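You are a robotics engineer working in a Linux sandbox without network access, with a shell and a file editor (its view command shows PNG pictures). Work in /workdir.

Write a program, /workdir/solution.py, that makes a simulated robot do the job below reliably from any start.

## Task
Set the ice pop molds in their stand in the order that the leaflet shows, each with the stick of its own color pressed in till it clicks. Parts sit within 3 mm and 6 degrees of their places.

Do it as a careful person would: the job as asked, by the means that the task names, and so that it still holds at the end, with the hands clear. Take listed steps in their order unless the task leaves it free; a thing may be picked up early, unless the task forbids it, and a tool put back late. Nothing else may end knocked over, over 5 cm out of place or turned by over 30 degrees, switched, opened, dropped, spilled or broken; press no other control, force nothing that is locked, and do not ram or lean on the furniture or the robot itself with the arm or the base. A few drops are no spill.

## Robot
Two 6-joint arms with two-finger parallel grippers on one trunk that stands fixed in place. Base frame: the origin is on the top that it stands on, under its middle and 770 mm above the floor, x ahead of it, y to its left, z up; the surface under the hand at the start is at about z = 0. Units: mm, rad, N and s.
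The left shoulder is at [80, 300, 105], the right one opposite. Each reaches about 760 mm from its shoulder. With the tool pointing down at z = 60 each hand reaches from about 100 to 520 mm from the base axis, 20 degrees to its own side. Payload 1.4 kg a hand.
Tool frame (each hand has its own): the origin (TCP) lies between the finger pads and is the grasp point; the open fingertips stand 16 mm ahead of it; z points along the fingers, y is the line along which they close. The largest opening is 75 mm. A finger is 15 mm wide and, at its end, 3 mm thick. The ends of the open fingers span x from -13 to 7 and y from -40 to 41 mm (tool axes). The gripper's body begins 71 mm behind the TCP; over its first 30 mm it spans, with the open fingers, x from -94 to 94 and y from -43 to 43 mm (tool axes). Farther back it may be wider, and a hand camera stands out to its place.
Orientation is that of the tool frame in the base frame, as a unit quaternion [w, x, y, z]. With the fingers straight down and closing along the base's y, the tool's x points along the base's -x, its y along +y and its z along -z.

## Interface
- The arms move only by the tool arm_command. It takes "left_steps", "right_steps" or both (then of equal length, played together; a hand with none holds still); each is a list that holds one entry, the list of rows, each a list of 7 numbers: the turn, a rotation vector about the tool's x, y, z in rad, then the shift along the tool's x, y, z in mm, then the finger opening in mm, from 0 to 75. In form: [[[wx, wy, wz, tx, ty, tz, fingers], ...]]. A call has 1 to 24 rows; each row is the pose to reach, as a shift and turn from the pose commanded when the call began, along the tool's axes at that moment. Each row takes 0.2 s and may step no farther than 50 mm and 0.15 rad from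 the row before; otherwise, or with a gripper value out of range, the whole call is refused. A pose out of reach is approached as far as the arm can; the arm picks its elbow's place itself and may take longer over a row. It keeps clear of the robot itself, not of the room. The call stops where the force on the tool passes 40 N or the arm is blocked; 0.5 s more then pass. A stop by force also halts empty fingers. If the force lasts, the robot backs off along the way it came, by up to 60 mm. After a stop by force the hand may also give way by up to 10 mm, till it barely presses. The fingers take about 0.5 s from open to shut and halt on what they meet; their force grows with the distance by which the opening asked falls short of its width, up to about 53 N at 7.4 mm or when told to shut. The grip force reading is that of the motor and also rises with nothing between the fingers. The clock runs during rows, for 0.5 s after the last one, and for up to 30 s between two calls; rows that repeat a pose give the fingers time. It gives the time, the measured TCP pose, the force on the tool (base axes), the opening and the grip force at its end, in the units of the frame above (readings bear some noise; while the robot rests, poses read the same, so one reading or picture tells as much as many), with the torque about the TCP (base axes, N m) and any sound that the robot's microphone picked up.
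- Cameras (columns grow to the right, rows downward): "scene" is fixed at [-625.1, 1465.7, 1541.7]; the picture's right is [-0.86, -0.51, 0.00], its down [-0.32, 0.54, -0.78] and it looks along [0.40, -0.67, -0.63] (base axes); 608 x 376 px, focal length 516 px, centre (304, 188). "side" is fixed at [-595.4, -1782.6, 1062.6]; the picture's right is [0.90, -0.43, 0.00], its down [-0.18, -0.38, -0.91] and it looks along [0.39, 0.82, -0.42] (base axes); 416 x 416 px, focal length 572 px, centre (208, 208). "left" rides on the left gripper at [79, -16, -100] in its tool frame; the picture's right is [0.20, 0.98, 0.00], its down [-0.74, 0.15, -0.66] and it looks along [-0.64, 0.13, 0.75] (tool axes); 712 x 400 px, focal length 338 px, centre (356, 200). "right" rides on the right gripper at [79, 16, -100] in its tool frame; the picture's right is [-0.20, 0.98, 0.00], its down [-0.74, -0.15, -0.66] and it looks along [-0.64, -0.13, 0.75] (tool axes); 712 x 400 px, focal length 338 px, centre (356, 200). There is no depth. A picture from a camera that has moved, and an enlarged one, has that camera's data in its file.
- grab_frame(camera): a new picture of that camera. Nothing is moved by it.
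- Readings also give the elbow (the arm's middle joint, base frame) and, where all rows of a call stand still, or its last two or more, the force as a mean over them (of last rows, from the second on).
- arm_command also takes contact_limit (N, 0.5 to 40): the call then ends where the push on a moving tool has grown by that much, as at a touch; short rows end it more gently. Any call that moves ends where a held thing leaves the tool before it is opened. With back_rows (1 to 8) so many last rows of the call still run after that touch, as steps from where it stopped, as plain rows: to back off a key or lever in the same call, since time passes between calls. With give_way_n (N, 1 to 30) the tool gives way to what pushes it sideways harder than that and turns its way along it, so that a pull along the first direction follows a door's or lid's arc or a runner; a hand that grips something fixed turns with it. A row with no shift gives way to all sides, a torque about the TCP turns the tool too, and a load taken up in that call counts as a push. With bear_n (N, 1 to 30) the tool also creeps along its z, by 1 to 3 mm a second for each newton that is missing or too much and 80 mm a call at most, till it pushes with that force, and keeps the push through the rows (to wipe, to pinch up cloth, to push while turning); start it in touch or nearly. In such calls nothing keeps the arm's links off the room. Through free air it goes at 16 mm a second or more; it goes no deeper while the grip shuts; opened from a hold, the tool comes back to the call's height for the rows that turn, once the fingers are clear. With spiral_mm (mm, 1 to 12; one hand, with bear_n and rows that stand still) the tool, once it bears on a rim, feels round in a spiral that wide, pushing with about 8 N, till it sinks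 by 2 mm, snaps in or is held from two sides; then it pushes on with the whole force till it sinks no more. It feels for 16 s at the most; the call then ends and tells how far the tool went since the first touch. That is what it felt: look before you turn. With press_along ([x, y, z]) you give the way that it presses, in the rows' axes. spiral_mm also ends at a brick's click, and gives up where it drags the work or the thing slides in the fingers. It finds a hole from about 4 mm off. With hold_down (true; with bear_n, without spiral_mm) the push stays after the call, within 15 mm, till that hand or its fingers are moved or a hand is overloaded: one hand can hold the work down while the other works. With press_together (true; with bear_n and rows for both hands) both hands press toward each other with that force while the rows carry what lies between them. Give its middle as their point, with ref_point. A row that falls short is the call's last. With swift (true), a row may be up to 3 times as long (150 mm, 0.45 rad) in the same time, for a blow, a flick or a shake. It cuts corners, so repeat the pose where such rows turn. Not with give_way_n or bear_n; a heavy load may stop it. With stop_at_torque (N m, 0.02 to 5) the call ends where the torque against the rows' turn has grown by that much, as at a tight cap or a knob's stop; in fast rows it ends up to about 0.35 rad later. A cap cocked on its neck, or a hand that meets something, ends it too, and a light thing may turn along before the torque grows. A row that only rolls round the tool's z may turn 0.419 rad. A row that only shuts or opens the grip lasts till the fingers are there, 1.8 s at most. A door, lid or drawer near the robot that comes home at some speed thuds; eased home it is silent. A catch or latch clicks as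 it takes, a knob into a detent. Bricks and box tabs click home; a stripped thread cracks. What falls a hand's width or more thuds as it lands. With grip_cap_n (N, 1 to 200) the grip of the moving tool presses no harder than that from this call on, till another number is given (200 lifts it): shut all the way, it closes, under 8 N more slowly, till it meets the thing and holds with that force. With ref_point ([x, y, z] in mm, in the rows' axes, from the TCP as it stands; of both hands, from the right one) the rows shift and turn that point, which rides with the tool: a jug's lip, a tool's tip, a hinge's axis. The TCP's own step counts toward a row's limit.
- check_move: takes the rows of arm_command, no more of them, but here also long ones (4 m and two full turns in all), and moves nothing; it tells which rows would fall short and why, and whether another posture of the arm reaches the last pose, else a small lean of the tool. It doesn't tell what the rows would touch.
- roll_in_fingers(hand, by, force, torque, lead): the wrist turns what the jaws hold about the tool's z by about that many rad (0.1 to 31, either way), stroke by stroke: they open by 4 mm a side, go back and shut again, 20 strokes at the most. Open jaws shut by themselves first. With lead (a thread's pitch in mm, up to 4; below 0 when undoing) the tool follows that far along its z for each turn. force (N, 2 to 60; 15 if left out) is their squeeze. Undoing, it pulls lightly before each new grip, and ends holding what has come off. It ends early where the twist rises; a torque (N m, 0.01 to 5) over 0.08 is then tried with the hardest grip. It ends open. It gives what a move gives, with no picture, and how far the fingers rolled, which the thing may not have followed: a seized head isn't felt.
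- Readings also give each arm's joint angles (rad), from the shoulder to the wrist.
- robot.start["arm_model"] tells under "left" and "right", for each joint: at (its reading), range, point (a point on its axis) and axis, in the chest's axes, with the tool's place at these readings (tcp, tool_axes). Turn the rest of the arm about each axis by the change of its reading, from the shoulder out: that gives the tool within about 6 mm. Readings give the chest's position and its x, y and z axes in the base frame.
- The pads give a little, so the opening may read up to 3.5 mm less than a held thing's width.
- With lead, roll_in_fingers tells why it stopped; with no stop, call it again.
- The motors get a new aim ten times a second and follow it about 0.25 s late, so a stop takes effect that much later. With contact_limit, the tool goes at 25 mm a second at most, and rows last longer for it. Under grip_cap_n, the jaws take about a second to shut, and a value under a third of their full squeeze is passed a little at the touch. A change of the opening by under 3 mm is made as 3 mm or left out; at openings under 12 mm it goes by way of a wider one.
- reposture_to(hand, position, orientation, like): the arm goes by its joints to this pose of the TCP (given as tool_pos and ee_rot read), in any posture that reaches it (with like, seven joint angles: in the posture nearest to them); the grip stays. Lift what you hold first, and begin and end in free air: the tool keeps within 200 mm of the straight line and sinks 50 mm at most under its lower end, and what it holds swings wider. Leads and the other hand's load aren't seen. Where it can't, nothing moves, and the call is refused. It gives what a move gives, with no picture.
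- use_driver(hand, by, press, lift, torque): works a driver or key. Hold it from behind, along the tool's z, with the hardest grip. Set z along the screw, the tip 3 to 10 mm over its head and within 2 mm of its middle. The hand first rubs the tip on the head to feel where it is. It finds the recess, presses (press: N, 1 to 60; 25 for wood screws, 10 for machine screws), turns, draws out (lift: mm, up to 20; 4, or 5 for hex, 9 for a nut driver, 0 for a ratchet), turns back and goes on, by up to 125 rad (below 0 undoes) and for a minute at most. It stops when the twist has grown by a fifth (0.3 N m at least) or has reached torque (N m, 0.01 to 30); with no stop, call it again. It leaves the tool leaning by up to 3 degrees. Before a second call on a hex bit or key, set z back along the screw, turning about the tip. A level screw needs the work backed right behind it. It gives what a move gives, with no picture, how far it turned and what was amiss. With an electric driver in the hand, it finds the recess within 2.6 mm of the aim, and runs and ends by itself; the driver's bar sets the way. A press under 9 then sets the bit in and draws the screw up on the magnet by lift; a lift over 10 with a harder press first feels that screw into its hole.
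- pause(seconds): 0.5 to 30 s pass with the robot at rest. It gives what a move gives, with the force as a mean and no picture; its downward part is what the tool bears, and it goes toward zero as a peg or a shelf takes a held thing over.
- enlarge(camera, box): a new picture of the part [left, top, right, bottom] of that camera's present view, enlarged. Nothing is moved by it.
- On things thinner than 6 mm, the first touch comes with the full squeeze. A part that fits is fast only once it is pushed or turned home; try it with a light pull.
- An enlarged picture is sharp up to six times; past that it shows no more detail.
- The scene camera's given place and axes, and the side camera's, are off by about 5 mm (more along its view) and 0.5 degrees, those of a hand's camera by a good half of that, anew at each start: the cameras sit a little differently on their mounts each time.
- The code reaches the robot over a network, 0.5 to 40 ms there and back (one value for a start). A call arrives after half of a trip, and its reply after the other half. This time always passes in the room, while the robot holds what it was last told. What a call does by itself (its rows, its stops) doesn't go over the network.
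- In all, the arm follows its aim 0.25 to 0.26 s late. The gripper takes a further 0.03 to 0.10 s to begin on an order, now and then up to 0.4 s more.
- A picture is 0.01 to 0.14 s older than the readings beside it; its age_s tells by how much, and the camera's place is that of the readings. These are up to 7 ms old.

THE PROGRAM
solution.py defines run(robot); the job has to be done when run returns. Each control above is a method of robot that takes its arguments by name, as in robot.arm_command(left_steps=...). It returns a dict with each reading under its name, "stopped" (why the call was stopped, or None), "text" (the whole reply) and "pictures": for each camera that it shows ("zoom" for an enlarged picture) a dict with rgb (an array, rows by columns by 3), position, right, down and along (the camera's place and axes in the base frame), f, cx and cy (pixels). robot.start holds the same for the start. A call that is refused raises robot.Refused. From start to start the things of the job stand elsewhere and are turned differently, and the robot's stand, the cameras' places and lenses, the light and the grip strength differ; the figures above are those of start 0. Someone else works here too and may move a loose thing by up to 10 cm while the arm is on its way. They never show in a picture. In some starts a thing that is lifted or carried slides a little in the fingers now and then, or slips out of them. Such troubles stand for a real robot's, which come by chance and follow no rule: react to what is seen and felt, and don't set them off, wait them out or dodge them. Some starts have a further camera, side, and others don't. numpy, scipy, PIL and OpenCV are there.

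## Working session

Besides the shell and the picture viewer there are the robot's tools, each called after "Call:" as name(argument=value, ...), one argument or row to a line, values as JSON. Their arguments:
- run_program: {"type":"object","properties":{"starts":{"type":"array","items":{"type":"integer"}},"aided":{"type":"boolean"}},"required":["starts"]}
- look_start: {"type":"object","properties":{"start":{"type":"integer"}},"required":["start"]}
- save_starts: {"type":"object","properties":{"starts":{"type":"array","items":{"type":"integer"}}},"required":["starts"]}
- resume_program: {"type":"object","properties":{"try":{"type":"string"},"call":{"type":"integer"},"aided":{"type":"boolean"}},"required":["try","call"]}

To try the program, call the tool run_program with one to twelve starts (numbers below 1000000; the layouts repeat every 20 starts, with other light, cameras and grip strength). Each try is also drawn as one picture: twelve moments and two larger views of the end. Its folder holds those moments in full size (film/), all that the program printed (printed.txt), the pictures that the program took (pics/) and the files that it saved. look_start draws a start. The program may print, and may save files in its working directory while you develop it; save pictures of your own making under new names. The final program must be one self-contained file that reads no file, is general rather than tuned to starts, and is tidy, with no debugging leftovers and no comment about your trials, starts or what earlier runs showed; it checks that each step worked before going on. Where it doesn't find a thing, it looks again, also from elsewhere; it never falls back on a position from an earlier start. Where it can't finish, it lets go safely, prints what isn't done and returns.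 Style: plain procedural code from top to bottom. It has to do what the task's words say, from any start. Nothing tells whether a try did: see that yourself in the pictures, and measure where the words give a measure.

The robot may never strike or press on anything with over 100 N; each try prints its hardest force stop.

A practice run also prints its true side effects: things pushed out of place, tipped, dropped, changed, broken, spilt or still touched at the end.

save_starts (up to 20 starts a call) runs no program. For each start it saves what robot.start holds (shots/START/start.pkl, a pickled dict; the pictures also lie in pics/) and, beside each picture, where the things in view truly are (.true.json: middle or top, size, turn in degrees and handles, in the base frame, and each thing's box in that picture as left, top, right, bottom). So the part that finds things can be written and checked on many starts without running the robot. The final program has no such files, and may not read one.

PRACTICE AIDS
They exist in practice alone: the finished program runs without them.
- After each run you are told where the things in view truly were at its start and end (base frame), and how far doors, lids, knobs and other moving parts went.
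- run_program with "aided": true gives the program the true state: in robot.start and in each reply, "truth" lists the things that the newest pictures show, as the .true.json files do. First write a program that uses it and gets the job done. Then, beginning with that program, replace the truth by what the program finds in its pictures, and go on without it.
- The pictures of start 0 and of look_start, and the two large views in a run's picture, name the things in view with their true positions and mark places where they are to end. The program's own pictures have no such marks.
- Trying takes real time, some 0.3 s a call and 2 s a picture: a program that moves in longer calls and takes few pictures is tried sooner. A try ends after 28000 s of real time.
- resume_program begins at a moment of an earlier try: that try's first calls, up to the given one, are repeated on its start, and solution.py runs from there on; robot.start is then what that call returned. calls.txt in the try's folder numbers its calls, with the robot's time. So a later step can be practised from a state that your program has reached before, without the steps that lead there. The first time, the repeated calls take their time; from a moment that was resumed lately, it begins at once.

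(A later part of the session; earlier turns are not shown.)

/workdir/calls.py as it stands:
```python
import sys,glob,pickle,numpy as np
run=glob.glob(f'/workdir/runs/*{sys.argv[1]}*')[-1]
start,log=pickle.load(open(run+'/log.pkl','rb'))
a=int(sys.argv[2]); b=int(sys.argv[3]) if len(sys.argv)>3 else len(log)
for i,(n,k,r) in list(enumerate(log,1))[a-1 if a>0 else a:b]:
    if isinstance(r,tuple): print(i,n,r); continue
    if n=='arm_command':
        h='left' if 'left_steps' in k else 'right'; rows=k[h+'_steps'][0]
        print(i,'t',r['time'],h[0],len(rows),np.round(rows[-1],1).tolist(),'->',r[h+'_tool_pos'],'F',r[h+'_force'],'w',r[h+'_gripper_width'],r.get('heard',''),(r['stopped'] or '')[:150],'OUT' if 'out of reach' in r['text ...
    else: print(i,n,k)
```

Call:
run_program(
  starts=[1,2,3],
  aided=true,
)

```text
start 1: the program ran to its end; ended at 436 s after 371 calls; force stops 0; side effects: none; picture: runs/010_start1/film.png
truly, at the start (base frame, mm): red ice pop mold middle [315.0, 230.0, 53.0], turned -90.0 degrees; orange ice pop mold middle [237.0, 380.0, 53.0], turned -90.0 degrees; yellow ice pop mold middle [393.0, 305.0, 53.0], turned -90.0 degrees; green ice pop mold middle [237.0, 230.0, 53.0], turned -90.0 degrees; teal ice pop mold middle [315.0, 380.0, 53.0], turned -90.0 degrees; blue ice pop mold middle [393.0, 230.0, 53.0], turned -90.0 degrees; purple ice pop mold middle [237.0, 305.0, 53.0], turned -90.0 degrees; pink ice pop mold middle [393.0, 380.0, 53.0], turned -90.0 degrees; red ice pop stick middle [237.0, -360.0, 66.0], turned -90.0 degrees; orange ice pop stick middle [393.0, -285.0, 66.0], turned -90.0 degrees; yellow ice pop stick middle [316.0, -210.0, 66.0], turned -90.0 degrees; green ice pop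 stick middle [392.0, -360.0, 66.0], turned -90.0 degrees; teal ice pop stick middle [236.0, -210.0, 66.0], turned -90.0 degrees; blue ice pop stick middle [316.0, -360.0, 66.0], turned -90.0 degrees; purple ice pop stick middle [392.0, -210.0, 66.0], turned -90.0 degrees; pink ice pop stick middle [237.0, -285.0, 66.0], turned -90.0 degrees
truly, at the end (base frame, mm): red ice pop mold middle [354.0, 110.0, 61.0], turned -90.0 degrees; orange ice pop mold middle [354.0, 44.0, 61.0], turned -90.0 degrees; yellow ice pop mold middle [355.0, -23.0, 61.0], turned -91.0 degrees; green ice pop mold middle [355.0, -89.0, 61.0], turned -90.0 degrees; teal ice pop mold middle [294.0, 109.0, 61.0], turned -91.0 degrees; blue ice pop mold middle [294.0, 44.0, 61.0], turned -90.0 degrees; purple ice pop mold middle [295.0, -22.0, 61.0], turned -91.0 degrees; pink ice pop mold middle [294.0, -88.0, 61.0], turned -90.0 degrees; red ice pop stick middle [354.0, 110.0, 97.0], turned -91.0 degrees; orange ice pop stick middle [354.0, 43.0, 97.0], turned -89.0 degrees; yellow ice pop stick middle [355.0, -23.0, 97.0], turned -90.0 degrees; green ice pop stick middle [390.0, -158.0, 30.0], turned 94.0 degrees; teal ice pop stick middle [294.0, 110.0, 96.0], turned -90.0 degrees; blue ice pop stick middle [294.0, 43.0, 96.0], turned -90.0 degrees; purple ice pop stick middle [295.0, -22.0, 96.0], turned -90.0 degrees; pink ice pop stick middle [294.0, -88.0, 96.0], turned -90.0 degrees

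start 2: the program ran to its end; ended at 427 s after 362 calls; force stops 0; side effects: none; picture: runs/010_start2/film.png
truly, at the start (base frame, mm): red ice pop mold middle [315.0, 230.0, 53.0], turned -90.0 degrees; orange ice pop mold middle [237.0, 380.0, 53.0], turned -90.0 degrees; yellow ice pop mold middle [393.0, 305.0, 53.0], turned -90.0 degrees; green ice pop mold middle [237.0, 230.0, 53.0], turned -90.0 degrees; teal ice pop mold middle [315.0, 380.0, 53.0], turned -90.0 degrees; blue ice pop mold middle [393.0, 230.0, 53.0], turned -90.0 degrees; purple ice pop mold middle [237.0, 305.0, 53.0], turned -90.0 degrees; pink ice pop mold middle [393.0, 380.0, 53.0], turned -90.0 degrees; red ice pop stick middle [237.0, -360.0, 66.0], turned -90.0 degrees; orange ice pop stick middle [392.0, -285.0, 66.0], turned -90.0 degrees; yellow ice pop stick middle [316.0, -210.0, 66.0], turned -90.0 degrees; green ice pop stick middle [392.0, -360.0, 66.0], turned -90.0 degrees; teal ice pop stick middle [236.0, -210.0, 66.0], turned -90.0 degrees; blue ice pop stick middle [316.0, -360.0, 66.0], turned -90.0 degrees; purple ice pop stick middle [392.0, -210.0, 66.0], turned -90.0 degrees; pink ice pop stick middle [237.0, -285.0, 66.0], turned -90.0 degrees
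truly, at the end (base frame, mm): red ice pop mold middle [354.0, 108.0, 61.0], turned -90.0 degrees; orange ice pop mold middle [354.0, 43.0, 61.0], turned -90.0 degrees; yellow ice pop mold middle [355.0, -23.0, 61.0], turned -90.0 degrees; green ice pop mold middle [356.0, -88.0, 61.0], turned -90.0 degrees; teal ice pop mold middle [295.0, 109.0, 61.0], turned -90.0 degrees; blue ice pop mold middle [296.0, 44.0, 61.0], turned -90.0 degrees; purple ice pop mold middle [295.0, -22.0, 61.0], turned -90.0 degrees; pink ice pop mold middle [295.0, -90.0, 61.0], turned -90.0 degrees; red ice pop stick middle [354.0, 109.0, 97.0], turned -90.0 degrees; orange ice pop stick middle [354.0, 43.0, 97.0], turned -90.0 degrees; yellow ice pop stick middle [355.0, -23.0, 96.0], turned -90.0 degrees; green ice pop stick middle [356.0, -85.0, 125.0], turned -90.0 degrees; teal ice pop stick middle [295.0, 109.0, 97.0], turned -90.0 degrees; blue ice pop stick middle [296.0, 39.0, 124.0], turned -88.0 degrees; purple ice pop stick middle [296.0, -42.0, 118.0], turned -90.0 degrees; pink ice pop stick middle [296.0, -107.0, 112.0], turned -89.0 degrees

start 3: the program ran to its end; ended at 492 s after 414 calls; force stops 0; side effects: none; picture: runs/010_start3/film.png
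truly, at the start (base frame, mm): red ice pop mold middle [315.0, 230.0, 53.0], turned -90.0 degrees; orange ice pop mold middle [237.0, 380.0, 53.0], turned -90.0 degrees; yellow ice pop mold middle [393.0, 305.0, 53.0], turned -90.0 degrees; green ice pop mold middle [237.0, 230.0, 53.0], turned -90.0 degrees; teal ice pop mold middle [315.0, 380.0, 53.0], turned -90.0 degrees; blue ice pop mold middle [393.0, 230.0, 53.0], turned -90.0 degrees; purple ice pop mold middle [237.0, 305.0, 53.0], turned -90.0 degrees; pink ice pop mold middle [393.0, 380.0, 53.0], turned -90.0 degrees; red ice pop stick middle [237.0, -360.0, 66.0], turned -90.0 degrees; orange ice pop stick middle [393.0, -285.0, 66.0], turned -90.0 degrees; yellow ice pop stick middle [316.0, -210.0, 66.0], turned -90.0 degrees; green ice pop stick middle [392.0, -360.0, 66.0], turned -90.0 degrees; teal ice pop stick middle [236.0, -210.0, 66.0], turned -90.0 degrees; blue ice pop stick middle [316.0, -360.0, 66.0], turned -90.0 degrees; purple ice pop stick middle [392.0, -210.0, 66.0], turned -90.0 degrees; pink ice pop stick middle [237.0, -285.0, 66.0], turned -90.0 degrees
truly, at the end (base frame, mm): red ice pop mold middle [354.0, 108.0, 61.0], turned -90.0 degrees; orange ice pop mold middle [354.0, 42.0, 61.0], turned -90.0 degrees; yellow ice pop mold middle [354.0, -23.0, 61.0], turned -90.0 degrees; green ice pop mold middle [354.0, -88.0, 61.0], turned -91.0 degrees; teal ice pop mold middle [294.0, 110.0, 61.0], turned -90.0 degrees; blue ice pop mold middle [294.0, 43.0, 61.0], turned -90.0 degrees; purple ice pop mold middle [294.0, -23.0, 61.0], turned -90.0 degrees; pink ice pop mold middle [294.0, -90.0, 61.0], turned -90.0 degrees; red ice pop stick middle [354.0, 109.0,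 97.0], turned -89.0 degrees; orange ice pop stick middle [354.0, 42.0, 97.0], turned -90.0 degrees; green ice pop stick middle [354.0, -89.0, 97.0], turned -90.0 degrees; teal ice pop stick middle [294.0, 110.0, 97.0], turned -91.0 degrees; purple ice pop stick middle [294.0, -22.0, 96.0], turned -90.0 degrees; pink ice pop stick middle [294.0, -89.0, 96.0], turned -90.0 degrees; water glass middle [445.0, -560.0, 60.0], turned 90.0 degrees; black work board middle [315.0, 10.0, 22.0], turned -90.0 degrees
```

```bash
cd /workdir; for s in 1 2 3; do echo "--- $s"; grep -E '!!|search|survey' runs/010_start$s/dbg.txt | cut -c1-230; done; grep -E 'press|clicked' runs/010_start1/dbg.txt | cut -c1-230 | head -14
```

```text
--- 1
26 t30 survey missing=[] readings=5 kinds=1
99 t115 !! pink mold the lift was stopped stop=stopped in row 4 (left hand): the held thing left the tool; the comman at=[390.3 379.5 136.1]
103 t118 search truth=([392.0, 379.0, 53.0], -91.0, 0, [9.0, 97.0]) found=[394.3 379.   97. ]
248 t285 !! green stick it does not go in stop=None at=[350.3 -93.  163.4]
252 t289 search truth=([355.0, -99.0, 124.0], -84.0, 12, [67.0, 182.0]) found=False
254 t291 search truth=([355.0, -99.0, 124.0], -84.0, 12, [67.0, 182.0]) found=False
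256 t293 search truth=([355.0, -99.0, 124.0], -84.0, 12, [67.0, 182.0]) found=False
258 t296 search truth=([355.0, -99.0, 124.0], -84.0, 12, [67.0, 182.0]) found=False
260 t298 search truth=([355.0, -99.0, 124.0], -84.0, 12, [67.0, 182.0]) found=False
262 t301 search truth=([355.0, -99.0, 124.0], -84.0, 12, [67.0, 182.0]) found=False
262 t301 !! skip green stick 
--- 2
26 t30 survey missing=[] readings=5 kinds=1
80 t96 !! orange mold it does not sit in its hole stop=None at=[347.4  46.9 158.8]
238 t288 !! green stick it does not go in stop=None at=[347.6 -88.9 165.7]
242 t292 search truth=([355.0, -87.0, 125.0], -90.0, 3, [71.0, 179.0]) found=False
244 t293 search truth=([355.0, -87.0, 125.0], -90.0, 3, [71.0, 179.0]) found=False
246 t296 search truth=([355.0, -87.0, 125.0], -90.0, 3, [71.0, 179.0]) found=False
248 t298 search truth=([355.0, -87.0, 125.0], -90.0, 3, [71.0, 179.0]) found=False
250 t301 search truth=([355.0, -87.0, 125.0], -90.0, 3, [71.0, 179.0]) found=False
252 t304 search truth=([355.0, -87.0, 125.0], -90.0, 3, [71.0, 179.0]) found=False
252 t304 !! skip green stick 
292 t349 !! blue stick it does not go in stop=None at=[288.5  43.8 164.6]
296 t354 search truth=([296.0, 29.0, 122.0], -88.0, 17, [64.0, 181.0]) found=False
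298 t355 search truth=([296.0, 29.0, 122.0], -88.0, 17, [64.0, 181.0]) found=False
300 t358 search truth=([296.0, 29.0, 122.0], -88.0, 17, [64.0, 181.0]) found=False
302 t360 search truth=([296.0, 29.0, 122.0], -88.0, 17, [64.0, 181.0]) found=False
304 t362 search truth=([296.0, 29.0, 122.0], -88.0, 17, [64.0, 181.0]) found=False
306 t366 search truth=([296.0, 29.0, 122.0], -88.0, 17, [64.0, 181.0]) found=False
306 t366 !! skip blue stick 
320 t381 !! purple stick it does not go in stop=None at=[289.4 -23.1 164.4]
324 t385 search truth=([295.0, -39.0, 120.0], -90.0, 19, [61.0, 179.0]) found=False
326 t387 search truth=([295.0, -39.0, 120.0], -90.0, 19, [61.0, 179.0]) found=False
328 t390 search truth=([295.0, -39.0, 120.0], -90.0, 19, [61.0, 179.0]) found=False
330 t392 search truth=([295.0, -39.0, 120.0], -90.0, 19, [61.0, 179.0]) found=False
332 t394 search truth=([295.0, -39.0, 120.0], -90.0, 19, [61.0, 179.0]) found=False
334 t397 search truth=([295.0, -39.0, 120.0], -90.0, 19, [61.0, 179.0]) found=False
334 t397 !! skip purple stick 
347 t409 !! pink stick it does not go in stop=None at=[290.7 -91.6 196.7]
351 t414 search truth=([296.0, -107.0, 112.0], -89.0, 29, [52.0, 171.0]) found=False
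353 t415 search truth=([296.0, -107.0, 112.0], -89.0, 29, [52.0, 171.0]) found=False
355 t418 search truth=([296.0, -107.0, 112.0], -89.0, 29, [52.0, 171.0]) found=False
357 t420 search truth=([296.0, -107.0, 112.0], -89.0, 29, [52.0, 171.0]) found=False
359 t423 search truth=([296.0, -107.0, 112.0], -89.0, 29, [52.0, 171.0]) found=False
361 t426 search truth=([296.0, -107.0, 112.0], -89.0, 29, [52.0, 171.0]) found=False
361 t426 !! skip pink stick 
--- 3
26 t31 survey missing=[] readings=7 kinds=1
173 t203 !! red stick the fingers missed it stop=None at=[ 228.1 -359.5  136. ]
177 t207 search truth=([238.0, -360.0, 66.0], -91.0, 2, [13.0, 120.0]) found=False
179 t208 search truth=([238.0, -360.0, 66.0], -91.0, 2, [13.0, 120.0]) found=[ 239.1 -360.3  119. ]
189 t216 !! red stick the fingers missed it stop=None at=[ 234.9 -361.7  136.6]
193 t220 search truth=([238.0, -358.0, 66.0], -90.0, 4, [11.0, 121.0]) found=False
195 t222 search truth=([238.0, -358.0, 66.0], -90.0, 4, [11.0, 121.0]) found=[ 239.5 -356.2  119. ]
192 t222 press 8 miss=[ 0.9 -0.5 -4.3  0.2  0.5  0. ] F=[1.9, 0.4, 6.9] M=[0.01, -0.06, 0.03] heard=snap dq=[-0.3 -0.6  1.9 -1.4 -0.6 -0.1] give=[ 0.   2.8  1.7  3.1 -2.6 -0.1]
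196 t225 clicked seen=0.96/48 clicked=True off=[-0.7  0.1 -0.5  1.8  0.4  0.3]
213 t246 press 8 miss=[-0.7  0.3 -3.4 -0.6  0.5  0.1] F=[-1.9, -5.9, 3.1] M=[0.07, 0.01, 0.05] heard=snap dq=[ 0.1  0.7 -0.5  0.6 -0.   0. ] give=[ 0.   2.5  1.7  2.5 -1.5 -0.1]
217 t250 clicked seen=0.71/58 clicked=True off=[-0.1  0.1 -0.4  0.3  0.4  0.3]
232 t267 press 8 miss=[-0.1 -0.9 -4.3 -0.6  0.2 -0.2] F=[1.9, 1.2, 6.8] M=[-0.03, 0.01, 0.02] heard=snap dq=[ 0.   0.3  0.5 -0.2  0.3  0.1] give=[ 0.   2.2  1.6  1.6 -0.8 -0. ]
236 t270 clicked seen=0.72/53 clicked=True off=[-1.2  0.4 -0.7  0.2  0.9  0.5]
281 t322 press 8 miss=[-0.   0.  -2.6 -0.2  0.4  0.2] F=[-0.6, -3.1, 6.2] M=[0.0, 0.02, 0.02] heard= dq=[-0.1  0.1  0.3 -0.3 -0.4 -0.3] give=[ 0.   2.6  1.7  2.4 -3.  -0.1]
283 t325 press 14 miss=[-3.  -0.2 -3.8 -0.4  0.8  0.3] F=[2.3, 3.5, 14.7] M=[-0.11, 0.02, 0.03] heard= dq=[ 0.1  0.2  0.3  0.2 -0.6 -0.1] give=[ 0.   4.5  3.   4.2 -5.2 -0.2]
285 t329 press 20 miss=[-2.5 -0.8 -6.6 -0.9  1.2  0.2] F=[1.4, 0.5, 18.6] M=[0.03, 0.03, 0.03] heard=snap dq=[-0.   0.7  0.   0.5 -0.8 -0. ] give=[ 0.   6.5  4.3  6.  -7.4 -0.3]
289 t332 clicked seen=0.79/62 clicked=True off=[-0.8  0.7 -0.8  0.7  0.6  0.8]
307 t354 press 8 miss=[-0.7 -1.5 -3.2 -0.4  0.3 -0. ] F=[-0.8, -2.6, 3.4] M=[0.03, -0.05, 0.02] heard= dq=[-0.  -0.   0.7 -0.2 -0.  -0. ] give=[ 0.   2.3  1.7  1.9 -1.5 -0.1]
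309 t358 press 14 miss=[-1.7 -1.4 -4.2 -0.6  0.8  0. ] F=[-0.5, -0.6, 12.9] M=[0.02, -0.03, 0.0] heard= dq=[-0.1  0.4  0.2  0.3 -0.5 -0. ] give=[ 0.   4.   2.9  3.3 -2.6 -0.1]
311 t361 press 20 miss=[-1.7 -2.1 -4.8 -0.8  0.9 -0. ] F=[-0.2, 0.8, 16.6] M=[0.01, -0.1, -0.02] heard= dq=[-0.1  0.4  0.3  0.4 -0.3  0. ] give=[ 0.   5.7  4.2  4.7 -3.7 -0.1]
313 t365 press 27 miss=[-3.4 -1.8 -8.5 -1.7  1.7  0.5] F=[0.3, 0.5, 21.7] M=[0.2, -0.06, 0.07] heard=snap dq=[ 0.   1.4 -0.4  1.2 -0.7 -0.3] give=[ 0.   7.7  5.6  6.4 -5.  -0.2]
```

```bash
cd /workdir; grep -B7 '!! .* does not go' runs/010_start2/dbg.txt | cut -c1-200 | head -36;  python3 calls.py 010_start2 230 239; python3 calls.py 010_start3 163 174; python3 rep.py 010_start2 '^(23[0-9]|24[0-4]|29[0-6]|34.) '
```

```text
226 t272 clicked seen=0.88/59 clicked=True off=[-0.9  0.5 -0.7  0.3  1.1  0.3]
226 t272 == green stick tilt=20.00
228 t275 above seen=0.92/77
230 t277 around seen=0.89/89
234 t283 held share=0.95 count=94 change=[-0.2 -0.2  0.6  0.1  0.  -0.1]
237 t286 lower miss=[ 0.3  1.7 -0.8]
238 t288 lower miss=[-0.3  0.6 21.5]
238 t288 !! green stick it does not go in stop=None at=[347.6 -88.9 165.7]
--
277 t330 clicked seen=1.00/57 clicked=True off=[-0.3  0.7 -0.2 -0.7  0.5 -1. ]
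277 t330 == blue stick tilt=30.00
279 t334 above seen=0.86/83
281 t336 around seen=0.88/99
286 t343 held share=0.97 count=102 change=[ 0.1 -0.4  1.5  0.3  0.4  0.4]
291 t347 lower miss=[0.7 0.1 3.3]
292 t349 lower miss=[ 0.8  1.  21. ]
292 t349 !! blue stick it does not go in stop=None at=[288.5  43.8 164.6]
--
306 t366 !! skip blue stick 
306 t366 == purple stick tilt=20.00
308 t367 above seen=0.94/77
310 t369 around seen=0.92/92
315 t375 held share=0.96 count=95 change=[ 0.9  1.  -1.6  0.5 -0.7 -0.8]
319 t379 lower miss=[-0.3 -0.7  2.3]
320 t381 lower miss=[-0.1  0.8 23.4]
320 t381 !! purple stick it does not go in stop=None at=[289.4 -23.1 164.4]
--
334 t397 search truth=([295.0, -39.0, 120.0], -90.0, 19, [61.0, 179.0]) found=False
334 t397 !! skip purple stick 
334 t397 == pink stick tilt=20.00
336 t399 above seen=0.89/79
338 t400 around seen=0.88/85
343 t406 held share=0.92 count=95 change=[ 0.   1.1  0.3  1.   1.8 -0.7]
347 t409 lower miss=[ 1.3 -4.2  9. ]
347 t409 !! pink stick it does not go in stop=None at=[290.7 -91.6 196.7]
230 grab_frame {'camera': 'right'}
231 t 278.3 r 1 [0, 0, 0, 0, 0, 0, 0] -> [388.9, -360.0, 103.6] F [0.5, 0.5, 1.0] w 21.1   
232 t 279.7 r 4 [0.0, 0.0, 0.0, -13.5, -3.4, -39.6, 0.0] -> [387.3, -358.7, 142.1] F [-3.5, 0.1, -3.1] w 21.1   
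233 t 283.0 r 13 [-0.0, -0.1, 0.0, -23.4, 253.7, -96.8, 0.0] -> [352.3, -101.8, 222.7] F [-1.1, -1.3, -1.7] w 21.1   
234 grab_frame {'camera': 'right'}
235 t 284.3 r 3 [0.0, 0.0, -0.0, 1.6, 6.1, 17.6, 0.0] -> [357.6, -96.7, 206.5] F [-0.7, 0.1, 0.1] w 21.1   
236 t 285.0 r 1 [-0.0, -0.0, 0.0, 0.8, 0.4, 0.8, 0.0] -> [357.8, -96.6, 205.0] F [3.7, 2.9, 3.8] w 21.1   
237 t 286.0 r 2 [-0.0, -0.0, 0.0, 6.5, 2.2, 16.2, 0.0] -> [357.6, -94.8, 186.6] F [0.9, 1.6, 2.1] w 21.1   
238 t 287.5 r 5 [0.0, -0.0, -0.0, 15.0, 2.9, 40.4, 0.0] -> [354.1, -98.1, 164.2] F [-0.4, 0.5, 9.6] w 21.1   
239 t 288.6 r 1 [0, 0, 0, 0, 0, 0, 75] -> [355.8, -96.9, 144.2] F [-0.2, 0.2, 0.7] w 74.7   
163 t 195.6 l 8 [0.0, -0.0, 0.0, -23.7, 198.7, -36.9, 58.0] -> [301.4, 319.0, 192.0] F [-2.4, -0.5, -2.2] w 57.5   
164 t 197.0 r 4 [-0.1, -0.4, -0.0, 79.1, -52.2, 37.6, 42.0] -> [234.4, -350.1, 134.8] F [0.3, 1.8, -0.5] w 42.1   
165 grab_frame {'camera': 'right'}
166 t 198.1 r 4 [-0.0, 0.0, 0.0, 24.2, -2.3, 38.5, 42.0] -> [233.8, -347.8, 119.3] F [-0.3, -1.2, 0.7] w 42.1   OUT
167 grab_frame {'camera': 'right'}
168 t 199.1 r 1 [0.0, -0.0, 0.0, 13.6, -3.7, 26.7, 42.0] -> [233.8, -347.8, 119.3] F [-0.6, 0.3, 1.5] w 42.1   OUT
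169 t 199.8 r 1 [0.0, -0.0, 0.0, 13.6, -3.7, 26.7, 42.0] -> [233.8, -347.8, 119.3] F [0.5, -0.5, 1.4] w 42.1   OUT
170 t 200.6 r 1 [0.0, -0.0, 0.0, 13.6, -3.7, 26.7, 42.0] -> [233.8, -347.8, 119.3] F [-1.1, -1.3, 0.9] w 42.1   OUT
171 t 201.3 r 1 [0.0, -0.0, 0.0, 13.6, -3.7, 26.7, 42.0] -> [233.8, -347.7, 119.3] F [0.2, -0.5, 0.2] w 42.1   OUT
172 t 202.1 r 1 [0.0, -0.0, 0.0, 13.6, -3.8, 26.7, 42.0] -> [233.8, -347.7, 119.3] F [-0.4, -0.3, 0.8] w 42.1   OUT
173 t 203.2 r 1 [0, 0, 0, 0, 0, 0, 0] -> [234.1, -348.3, 119.5] F [0.3, 0.8, 0.9] w 0.0   
174 t 204.4 r 1 [0, 0, 0, 0, 0, 0, 75] -> [234.0, -347.7, 118.8] F [0.1, 0.8, -0.7] w 75.0   
```

View /workdir/v/a.png

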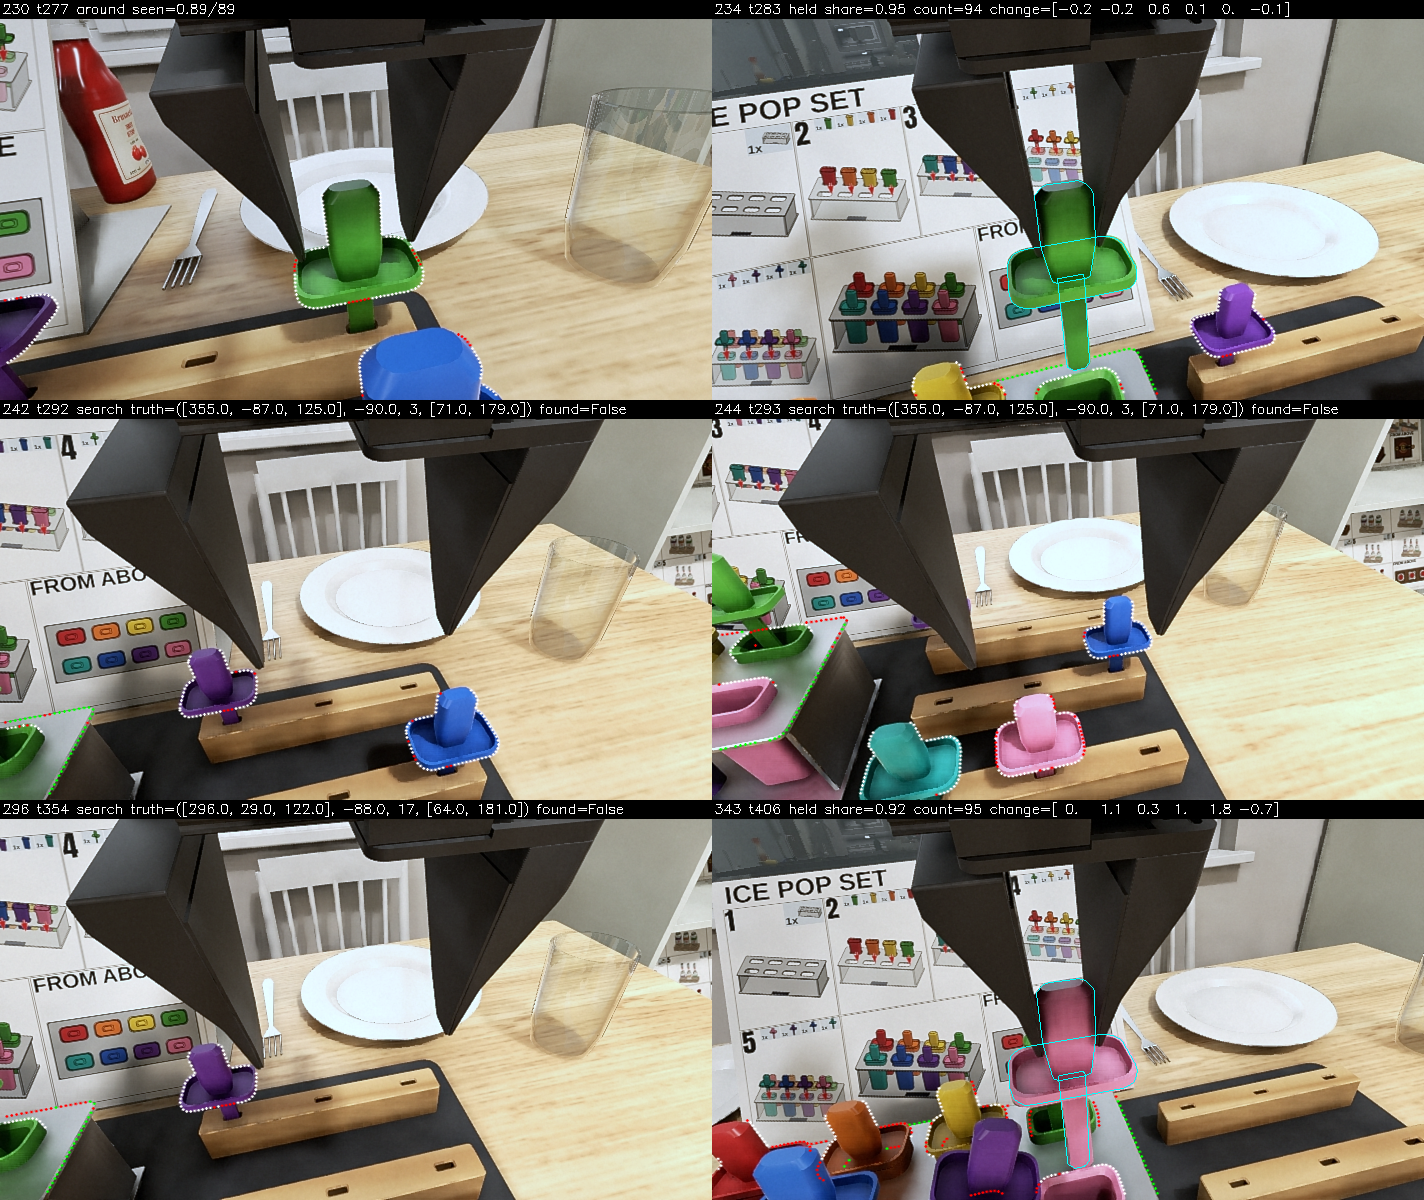

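```bash
cd /workdir && ls && wc -l src/*.py && cat build.sh mk.sh && cat src/1_base.py src/2_arm.py
```

```text
build.sh
calib.py
calib2.py
calib3.py
calls.py
colstat.py
core.py
dbg.py
devhead.py
devtail.py
exp1.py
exp_head.py
fing.py
fing2.py
fit_006_start1.pkl
fit_006_start6.pkl
fit_all.pkl
gen_poses.py
kin.py
lib_motion.py
mk.sh
mont.py
pics
rep.py
runs
shots
solution.py
src
start0
t1.py
t10.py
t11.py
t12.py
t13.py
t14.py
t15.py
t16.py
t17.py
t2.py
t3.py
t4.py
t5.py
v
vis0.py
  132 src/1_base.py
  132 src/2_arm.py
  283 src/3_see.py
  245 src/4_map.py
  129 src/5_move.py
   87 src/6_survey.py
  208 src/7_handle.py
 1216 total
#!/bin/bash
# concatenates the parts into core.py
cd /workdir
python3 - <<'PY'
import glob
parts=[open(f).read().strip('\n') for f in sorted(glob.glob('src/[0-9]_*.py'))]
open('core.py','w').write('\n\n\n'.join(parts)+'\n')
PY
#!/bin/bash
cd /workdir; ./build.sh; cat core.py devhead.py devtail.py > solution.py; python3 -c "import solution"
"""Set ice pop molds in their stand as the leaflet shows and click each one's stick in.

The hand cameras fit outline models to what they see. One Kalman filter holds the
things' poses together with each arm's reading errors, so moves are made in true
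coordinates. Poses are 4 x 4 matrices; lengths are in mm.
"""
from types import SimpleNamespace

import cv2
import numpy as np
from scipy.spatial import ConvexHull
from scipy.spatial.transform import Rotation

HANDS = {"left": 1, "right": -1}
JOINTS = [0, 1, 3, 4, 5, 6]
DEG = np.pi / 180
UP = np.array([0.0, 0.0, 1.0])

# Hue, half width of the hue band and least saturation of each colour.
COLOURS = {
    "red": (0, 7, 0.5), "orange": (23, 10, 0.66), "yellow": (48, 11, 0.55),
    "green": (103, 25, 0.35), "teal": (175, 22, 0.35), "blue": (224, 14, 0.55),
    "purple": (281, 24, 0.33), "pink": (333, 20, 0.22),
}

# A part's frame lies in the middle of its top, y along its wide side, z up.
MAT_Z = 9.0
LENGTH = {"mold": 88.0, "stick": 106.0}
STANDING_Z = {"mold": MAT_Z + 88.0, "stick": MAT_Z + 110.0}
COLLAR = 10.0
TRAY = 45.0
PLATE_Z = MAT_Z + 86.0
HOLES = [np.array([x, y, 0.0]) for x in (30, -30) for y in (99, 33, -33, -99)]


class Trouble(Exception):
    """A step did not work out."""


# ---------------------------------------------------------------- geometry

def turn(vector):
    return cv2.Rodrigues(np.array(vector, float))[0]


def turn_vector(matrix):
    return Rotation.from_matrix(matrix).as_rotvec()


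def pose(rotation=np.eye(3), place=(0, 0, 0)):
    result = np.eye(4)
    result[:3, :3], result[:3, 3] = rotation, place
    return result


def shift(x, y, z):
    return pose(place=(x, y, z))


def inverse(frame):
    return pose(frame[:3, :3].T, -frame[:3, :3].T @ frame[:3, 3])


def carried(frame, points):
    return np.asarray(points, float) @ frame[:3, :3].T + frame[:3, 3]


def nudged(frame, change):
    """The frame shifted by change[:3] and turned about its origin by change[3:]."""
    return pose(turn(change[3:]) @ frame[:3, :3], frame[:3, 3] + change[:3])


def gap(start, end):
    """The change that nudges start onto end."""
    return np.r_[end[:3, 3] - start[:3, 3], turn_vector(end[:3, :3] @ start[:3, :3].T)]


def turned_about(frame, pivot, vector):
    rotation = turn(vector)
    return pose(rotation, pivot - rotation @ pivot) @ frame


def pointing(place, heading, tilt):
    """A tool pose whose fingers lean by tilt from straight down toward heading (degrees)."""
    down = np.diag([-1.0, 1.0, -1.0])
    return pose(turn([0, 0, heading * DEG]) @ turn([0, -tilt * DEG, 0]) @ down, place)


def lean_of(frame):
    return np.arccos(np.clip(frame[2, 2], -1, 1)) / DEG


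def ring(depth, width, radius, z):
    """Corners of a rounded rectangle, counterclockwise."""
    angles = np.concatenate([np.linspace(k, k + 1, 5) for k in range(4)]) * np.pi / 2
    signs = np.repeat([(1, 1), (-1, 1), (-1, -1), (1, -1)], 5, axis=0)
    flat = signs * [depth / 2 - radius, width / 2 - radius]
    flat = flat + radius * np.c_[np.cos(angles), np.sin(angles)]
    return np.c_[flat, np.full(20, z)]


def solid(*rings):
    return np.vstack([ring(*sizes) for sizes in rings])


# Each part is a list of convex solids.
SHAPES = {
    "mold": [
        solid((27.6, 47, 8, 0), (29, 49, 8.8, -1.5), (29, 49, 8.8, -COLLAR)),
        solid((24, 42.6, 7.7, -COLLAR), (17.7, 34.7, 4.6, -88)),
    ],
    "stick": [
        solid((8.8, 17.6, 4, 0), (12.2, 22, 4.4, -3), (12.2, 22, 4.4, -25), (11, 17, 3, -41)),
        solid((32, 52, 8.4, -36.7), (33, 53, 8.9, -38), (33, 53, 8.9, -41), (22, 42, 6, -TRAY)),
        solid((4, 11.7, 1, -TRAY), (4, 11.7, 1, -102), (3, 7, 1, -106)),
    ],
}
STAND_BOX = solid((120.6, 288.4, 6.5, 0), (120.6, 288.4, 6.5, MAT_Z - PLATE_Z))


def finger_solids(opening):
    """Both fingers as convex solids in the tool frame."""
    sections = [
        [(back, 0, z), (front, 0, z), (outer, thick, z), (back, 2, z)]
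        for z, back, front, outer, thick in (
            (14.4, -5.3, 6.7, 6.7, 2.6), (-12.7, -26, 7, 7, 7.2),
            (-50.1, -48.8, 9, 2.4, 27), (-69, -60, 7.3, 7.3, 30.5))
    ]
    pieces = [np.vstack(sections[:2]), np.vstack(sections[1:])]
    return [(piece + [0, opening / 2, 0]) * [1, side, 1] for side in (1, -1) for piece in pieces]


# ---------------------------------------------------------------- the arms and their errors

# Per arm: joint offsets, joint sag per N m, shift and turn of its foot, and of its camera.
ARM_SPREAD = np.r_[
    np.array([0.7, 0.7, 0.8, 2.5, 2.0, 2.5, 0.01, 0.07, 0.15, 0.2, 0.2, 0.01]) * DEG,
    15, 7, 8, 0.5 * DEG, DEG, 0.5 * DEG, 0.3, 0.3, 0.3, [0.35 * DEG] * 3]
ARM_SAG = np.array([0, 0.04, 0, 0.3, 0.25, 0]) * DEG
LINK_KG = np.array([1.3, 1.0, 0.4, 0.4, 0.7])
PLAY = np.r_[[0.6] * 3, [0.22 * DEG] * 3]
JOINT_MARGIN = np.array([0.05, 0.05, 0.25, 0.05, 0.05, 0.05])


def picture_pose(picture):
    axes = np.array([picture["right"], picture["down"], picture["along"]]).T
    return pose(Rotation.from_matrix(axes).as_matrix(), picture["position"])


def read_pose(reply, hand):
    rotation = Rotation.from_quat(np.roll(reply[hand + "_ee_rot"], -1))
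    return pose(rotation.as_matrix(), reply[hand + "_tool_pos"])


def new_arm(start, hand, first_index):
    model = start["arm_model"][hand]
    chest = pose(np.array(start["chest axes"]).T, start["chest position"])
    axes = np.array(model["axis"])[JOINTS] @ chest[:3, :3].T
    tool_axes = Rotation.from_matrix(np.array(model["tool_axes"]).T).as_matrix()
    stated_mount = inverse(read_pose(start, hand)) @ picture_pose(start["pictures"][hand])
    return SimpleNamespace(
        hand=hand, side=HANDS[hand], rest=np.array(model["at"])[JOINTS],
        limits=np.array(model["range"])[JOINTS],
        axes=axes / np.linalg.norm(axes, axis=1)[:, None],
        points=carried(chest, np.array(model["point"])[JOINTS]),
        tool=chest @ pose(tool_axes, model["tcp"]),
        stated_mount=stated_mount, mount=stated_mount,
        errors=np.r_[np.zeros(6), ARM_SAG, np.zeros(12)],
        index=np.arange(first_index, first_index + 24), opening=75.0, held=None)


def chain(arm, angles):
    """The tool pose at these joint angles, with each joint's axis and a point on it."""
    rotation, place, axes, points = np.eye(3), np.zeros(3), [], []
    for axis, point, angle in zip(arm.axes, arm.points, angles - arm.rest):
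        axes.append(rotation @ axis)
        points.append(rotation @ point + place)
        rotation = rotation @ turn(axis * angle)
        place = points[-1] - rotation @ point
    return pose(rotation, place) @ arm.tool, np.array(axes), np.array(points)


def gravity_torques(tool, axes, points):
    middles = np.array([(points[1] + points[2]) / 2, (points[2] + points[3]) / 2,
                        points[4], points[5], carried(tool, (-40, 0, -100))])
    beyond = np.triu(np.ones((6, 5)), -1) * LINK_KG
    levers = beyond @ middles - beyond.sum(1)[:, None] * points
    return (axes * np.cross(levers, -9.81e-3 * UP)).sum(1)


def true_tool(arm, angles, errors):
    torques = gravity_torques(*chain(arm, angles))
    tool = chain(arm, angles + errors[:6] + errors[6:12] * torques)[0]
    return shift(*errors[12:15]) @ turned_about(tool, arm.points[0], errors[15:18])


def true_mount(arm, errors):
    return pose(turn(errors[21:]), errors[18:21]) @ arm.mount


def camera_slopes(arm, angles):
    """How the camera's pose changes with each of the arm's errors."""
    tool, axes, points = chain(arm, angles)
    place = (tool @ arm.mount)[:3, 3]
    joints = np.c_[np.cross(axes, place - points), axes].T
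    foot = np.eye(6)
    foot[:3, 3:] = np.cross(np.eye(3), place - points[0]).T
    sag = joints * gravity_torques(tool, axes, points)
    mount = np.kron(np.eye(2), tool[:3, :3])
    mount[:3, 3:] = np.cross(tool[:3, :3].T, place - tool[:3, 3]).T
    return np.c_[joints, sag, foot, mount]


def solve_joints(arm, goal, errors=None):
    """Joint readings that give this pose as read or, with errors, in truth; None if none do."""
    angles = arm.rest.copy()
    offset = goal[:3, 3] - arm.points[0]
    angles[0] = np.arctan2(offset[1], offset[0]) * arm.axes[0, 2]
    wanted = goal
    for _ in range(1 if errors is None else 3):
        for _ in range(25):
            tool, axes, points = chain(arm, angles)
            miss = gap(tool, wanted) * [1, 1, 1, 200, 200, 200]
            if np.abs(miss).max() < 0.02:
                break
            slopes = np.c_[np.cross(axes, tool[:3, 3] - points), 200 * axes].T
            step = np.linalg.solve(slopes.T @ slopes + np.eye(6), slopes.T @ miss)
            angles += step * min(1, 0.4 / np.abs(step).max())
        else:
            return None
        if errors is not None:
            wanted = tool @ inverse(true_tool(arm, angles, errors)) @ goal
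    return angles


def reach(arm, goal):
    """Joint readings for a true pose, or None where that is too near a joint's end."""
    angles = solve_joints(arm, goal, arm.errors)
    if angles is None:
        return None
    inside = np.minimum(angles - arm.limits[:, 0], arm.limits[:, 1] - angles)
    return angles if (inside > JOINT_MARGIN).all() else None


def lean_to_reach(arm, goal, pivot, most=40):
    """The goal leaned away from the shoulder about pivot, no more than it takes to reach it."""
    outward = (goal[:3, 3] - arm.points[0]) * [1, 1, 0]
    axis = np.cross(outward, UP) / np.linalg.norm(outward)
    for lean in np.arange(0, most + 0.1, 1.5):
        leaned = turned_about(goal, pivot, axis * lean * DEG)
        if reach(arm, leaned) is not None:
            return leaned
    return None


def joint_readings(job, arm, as_read=None):
    angles = solve_joints(arm, read_pose(job.reply, arm.hand) if as_read is None else as_read)
    return np.array(job.reply[arm.hand + "_joint angles"])[JOINTS] if angles is None else angles


def tool_now(job, arm):
    return true_tool(arm, joint_readings(job, arm), arm.errors)
```

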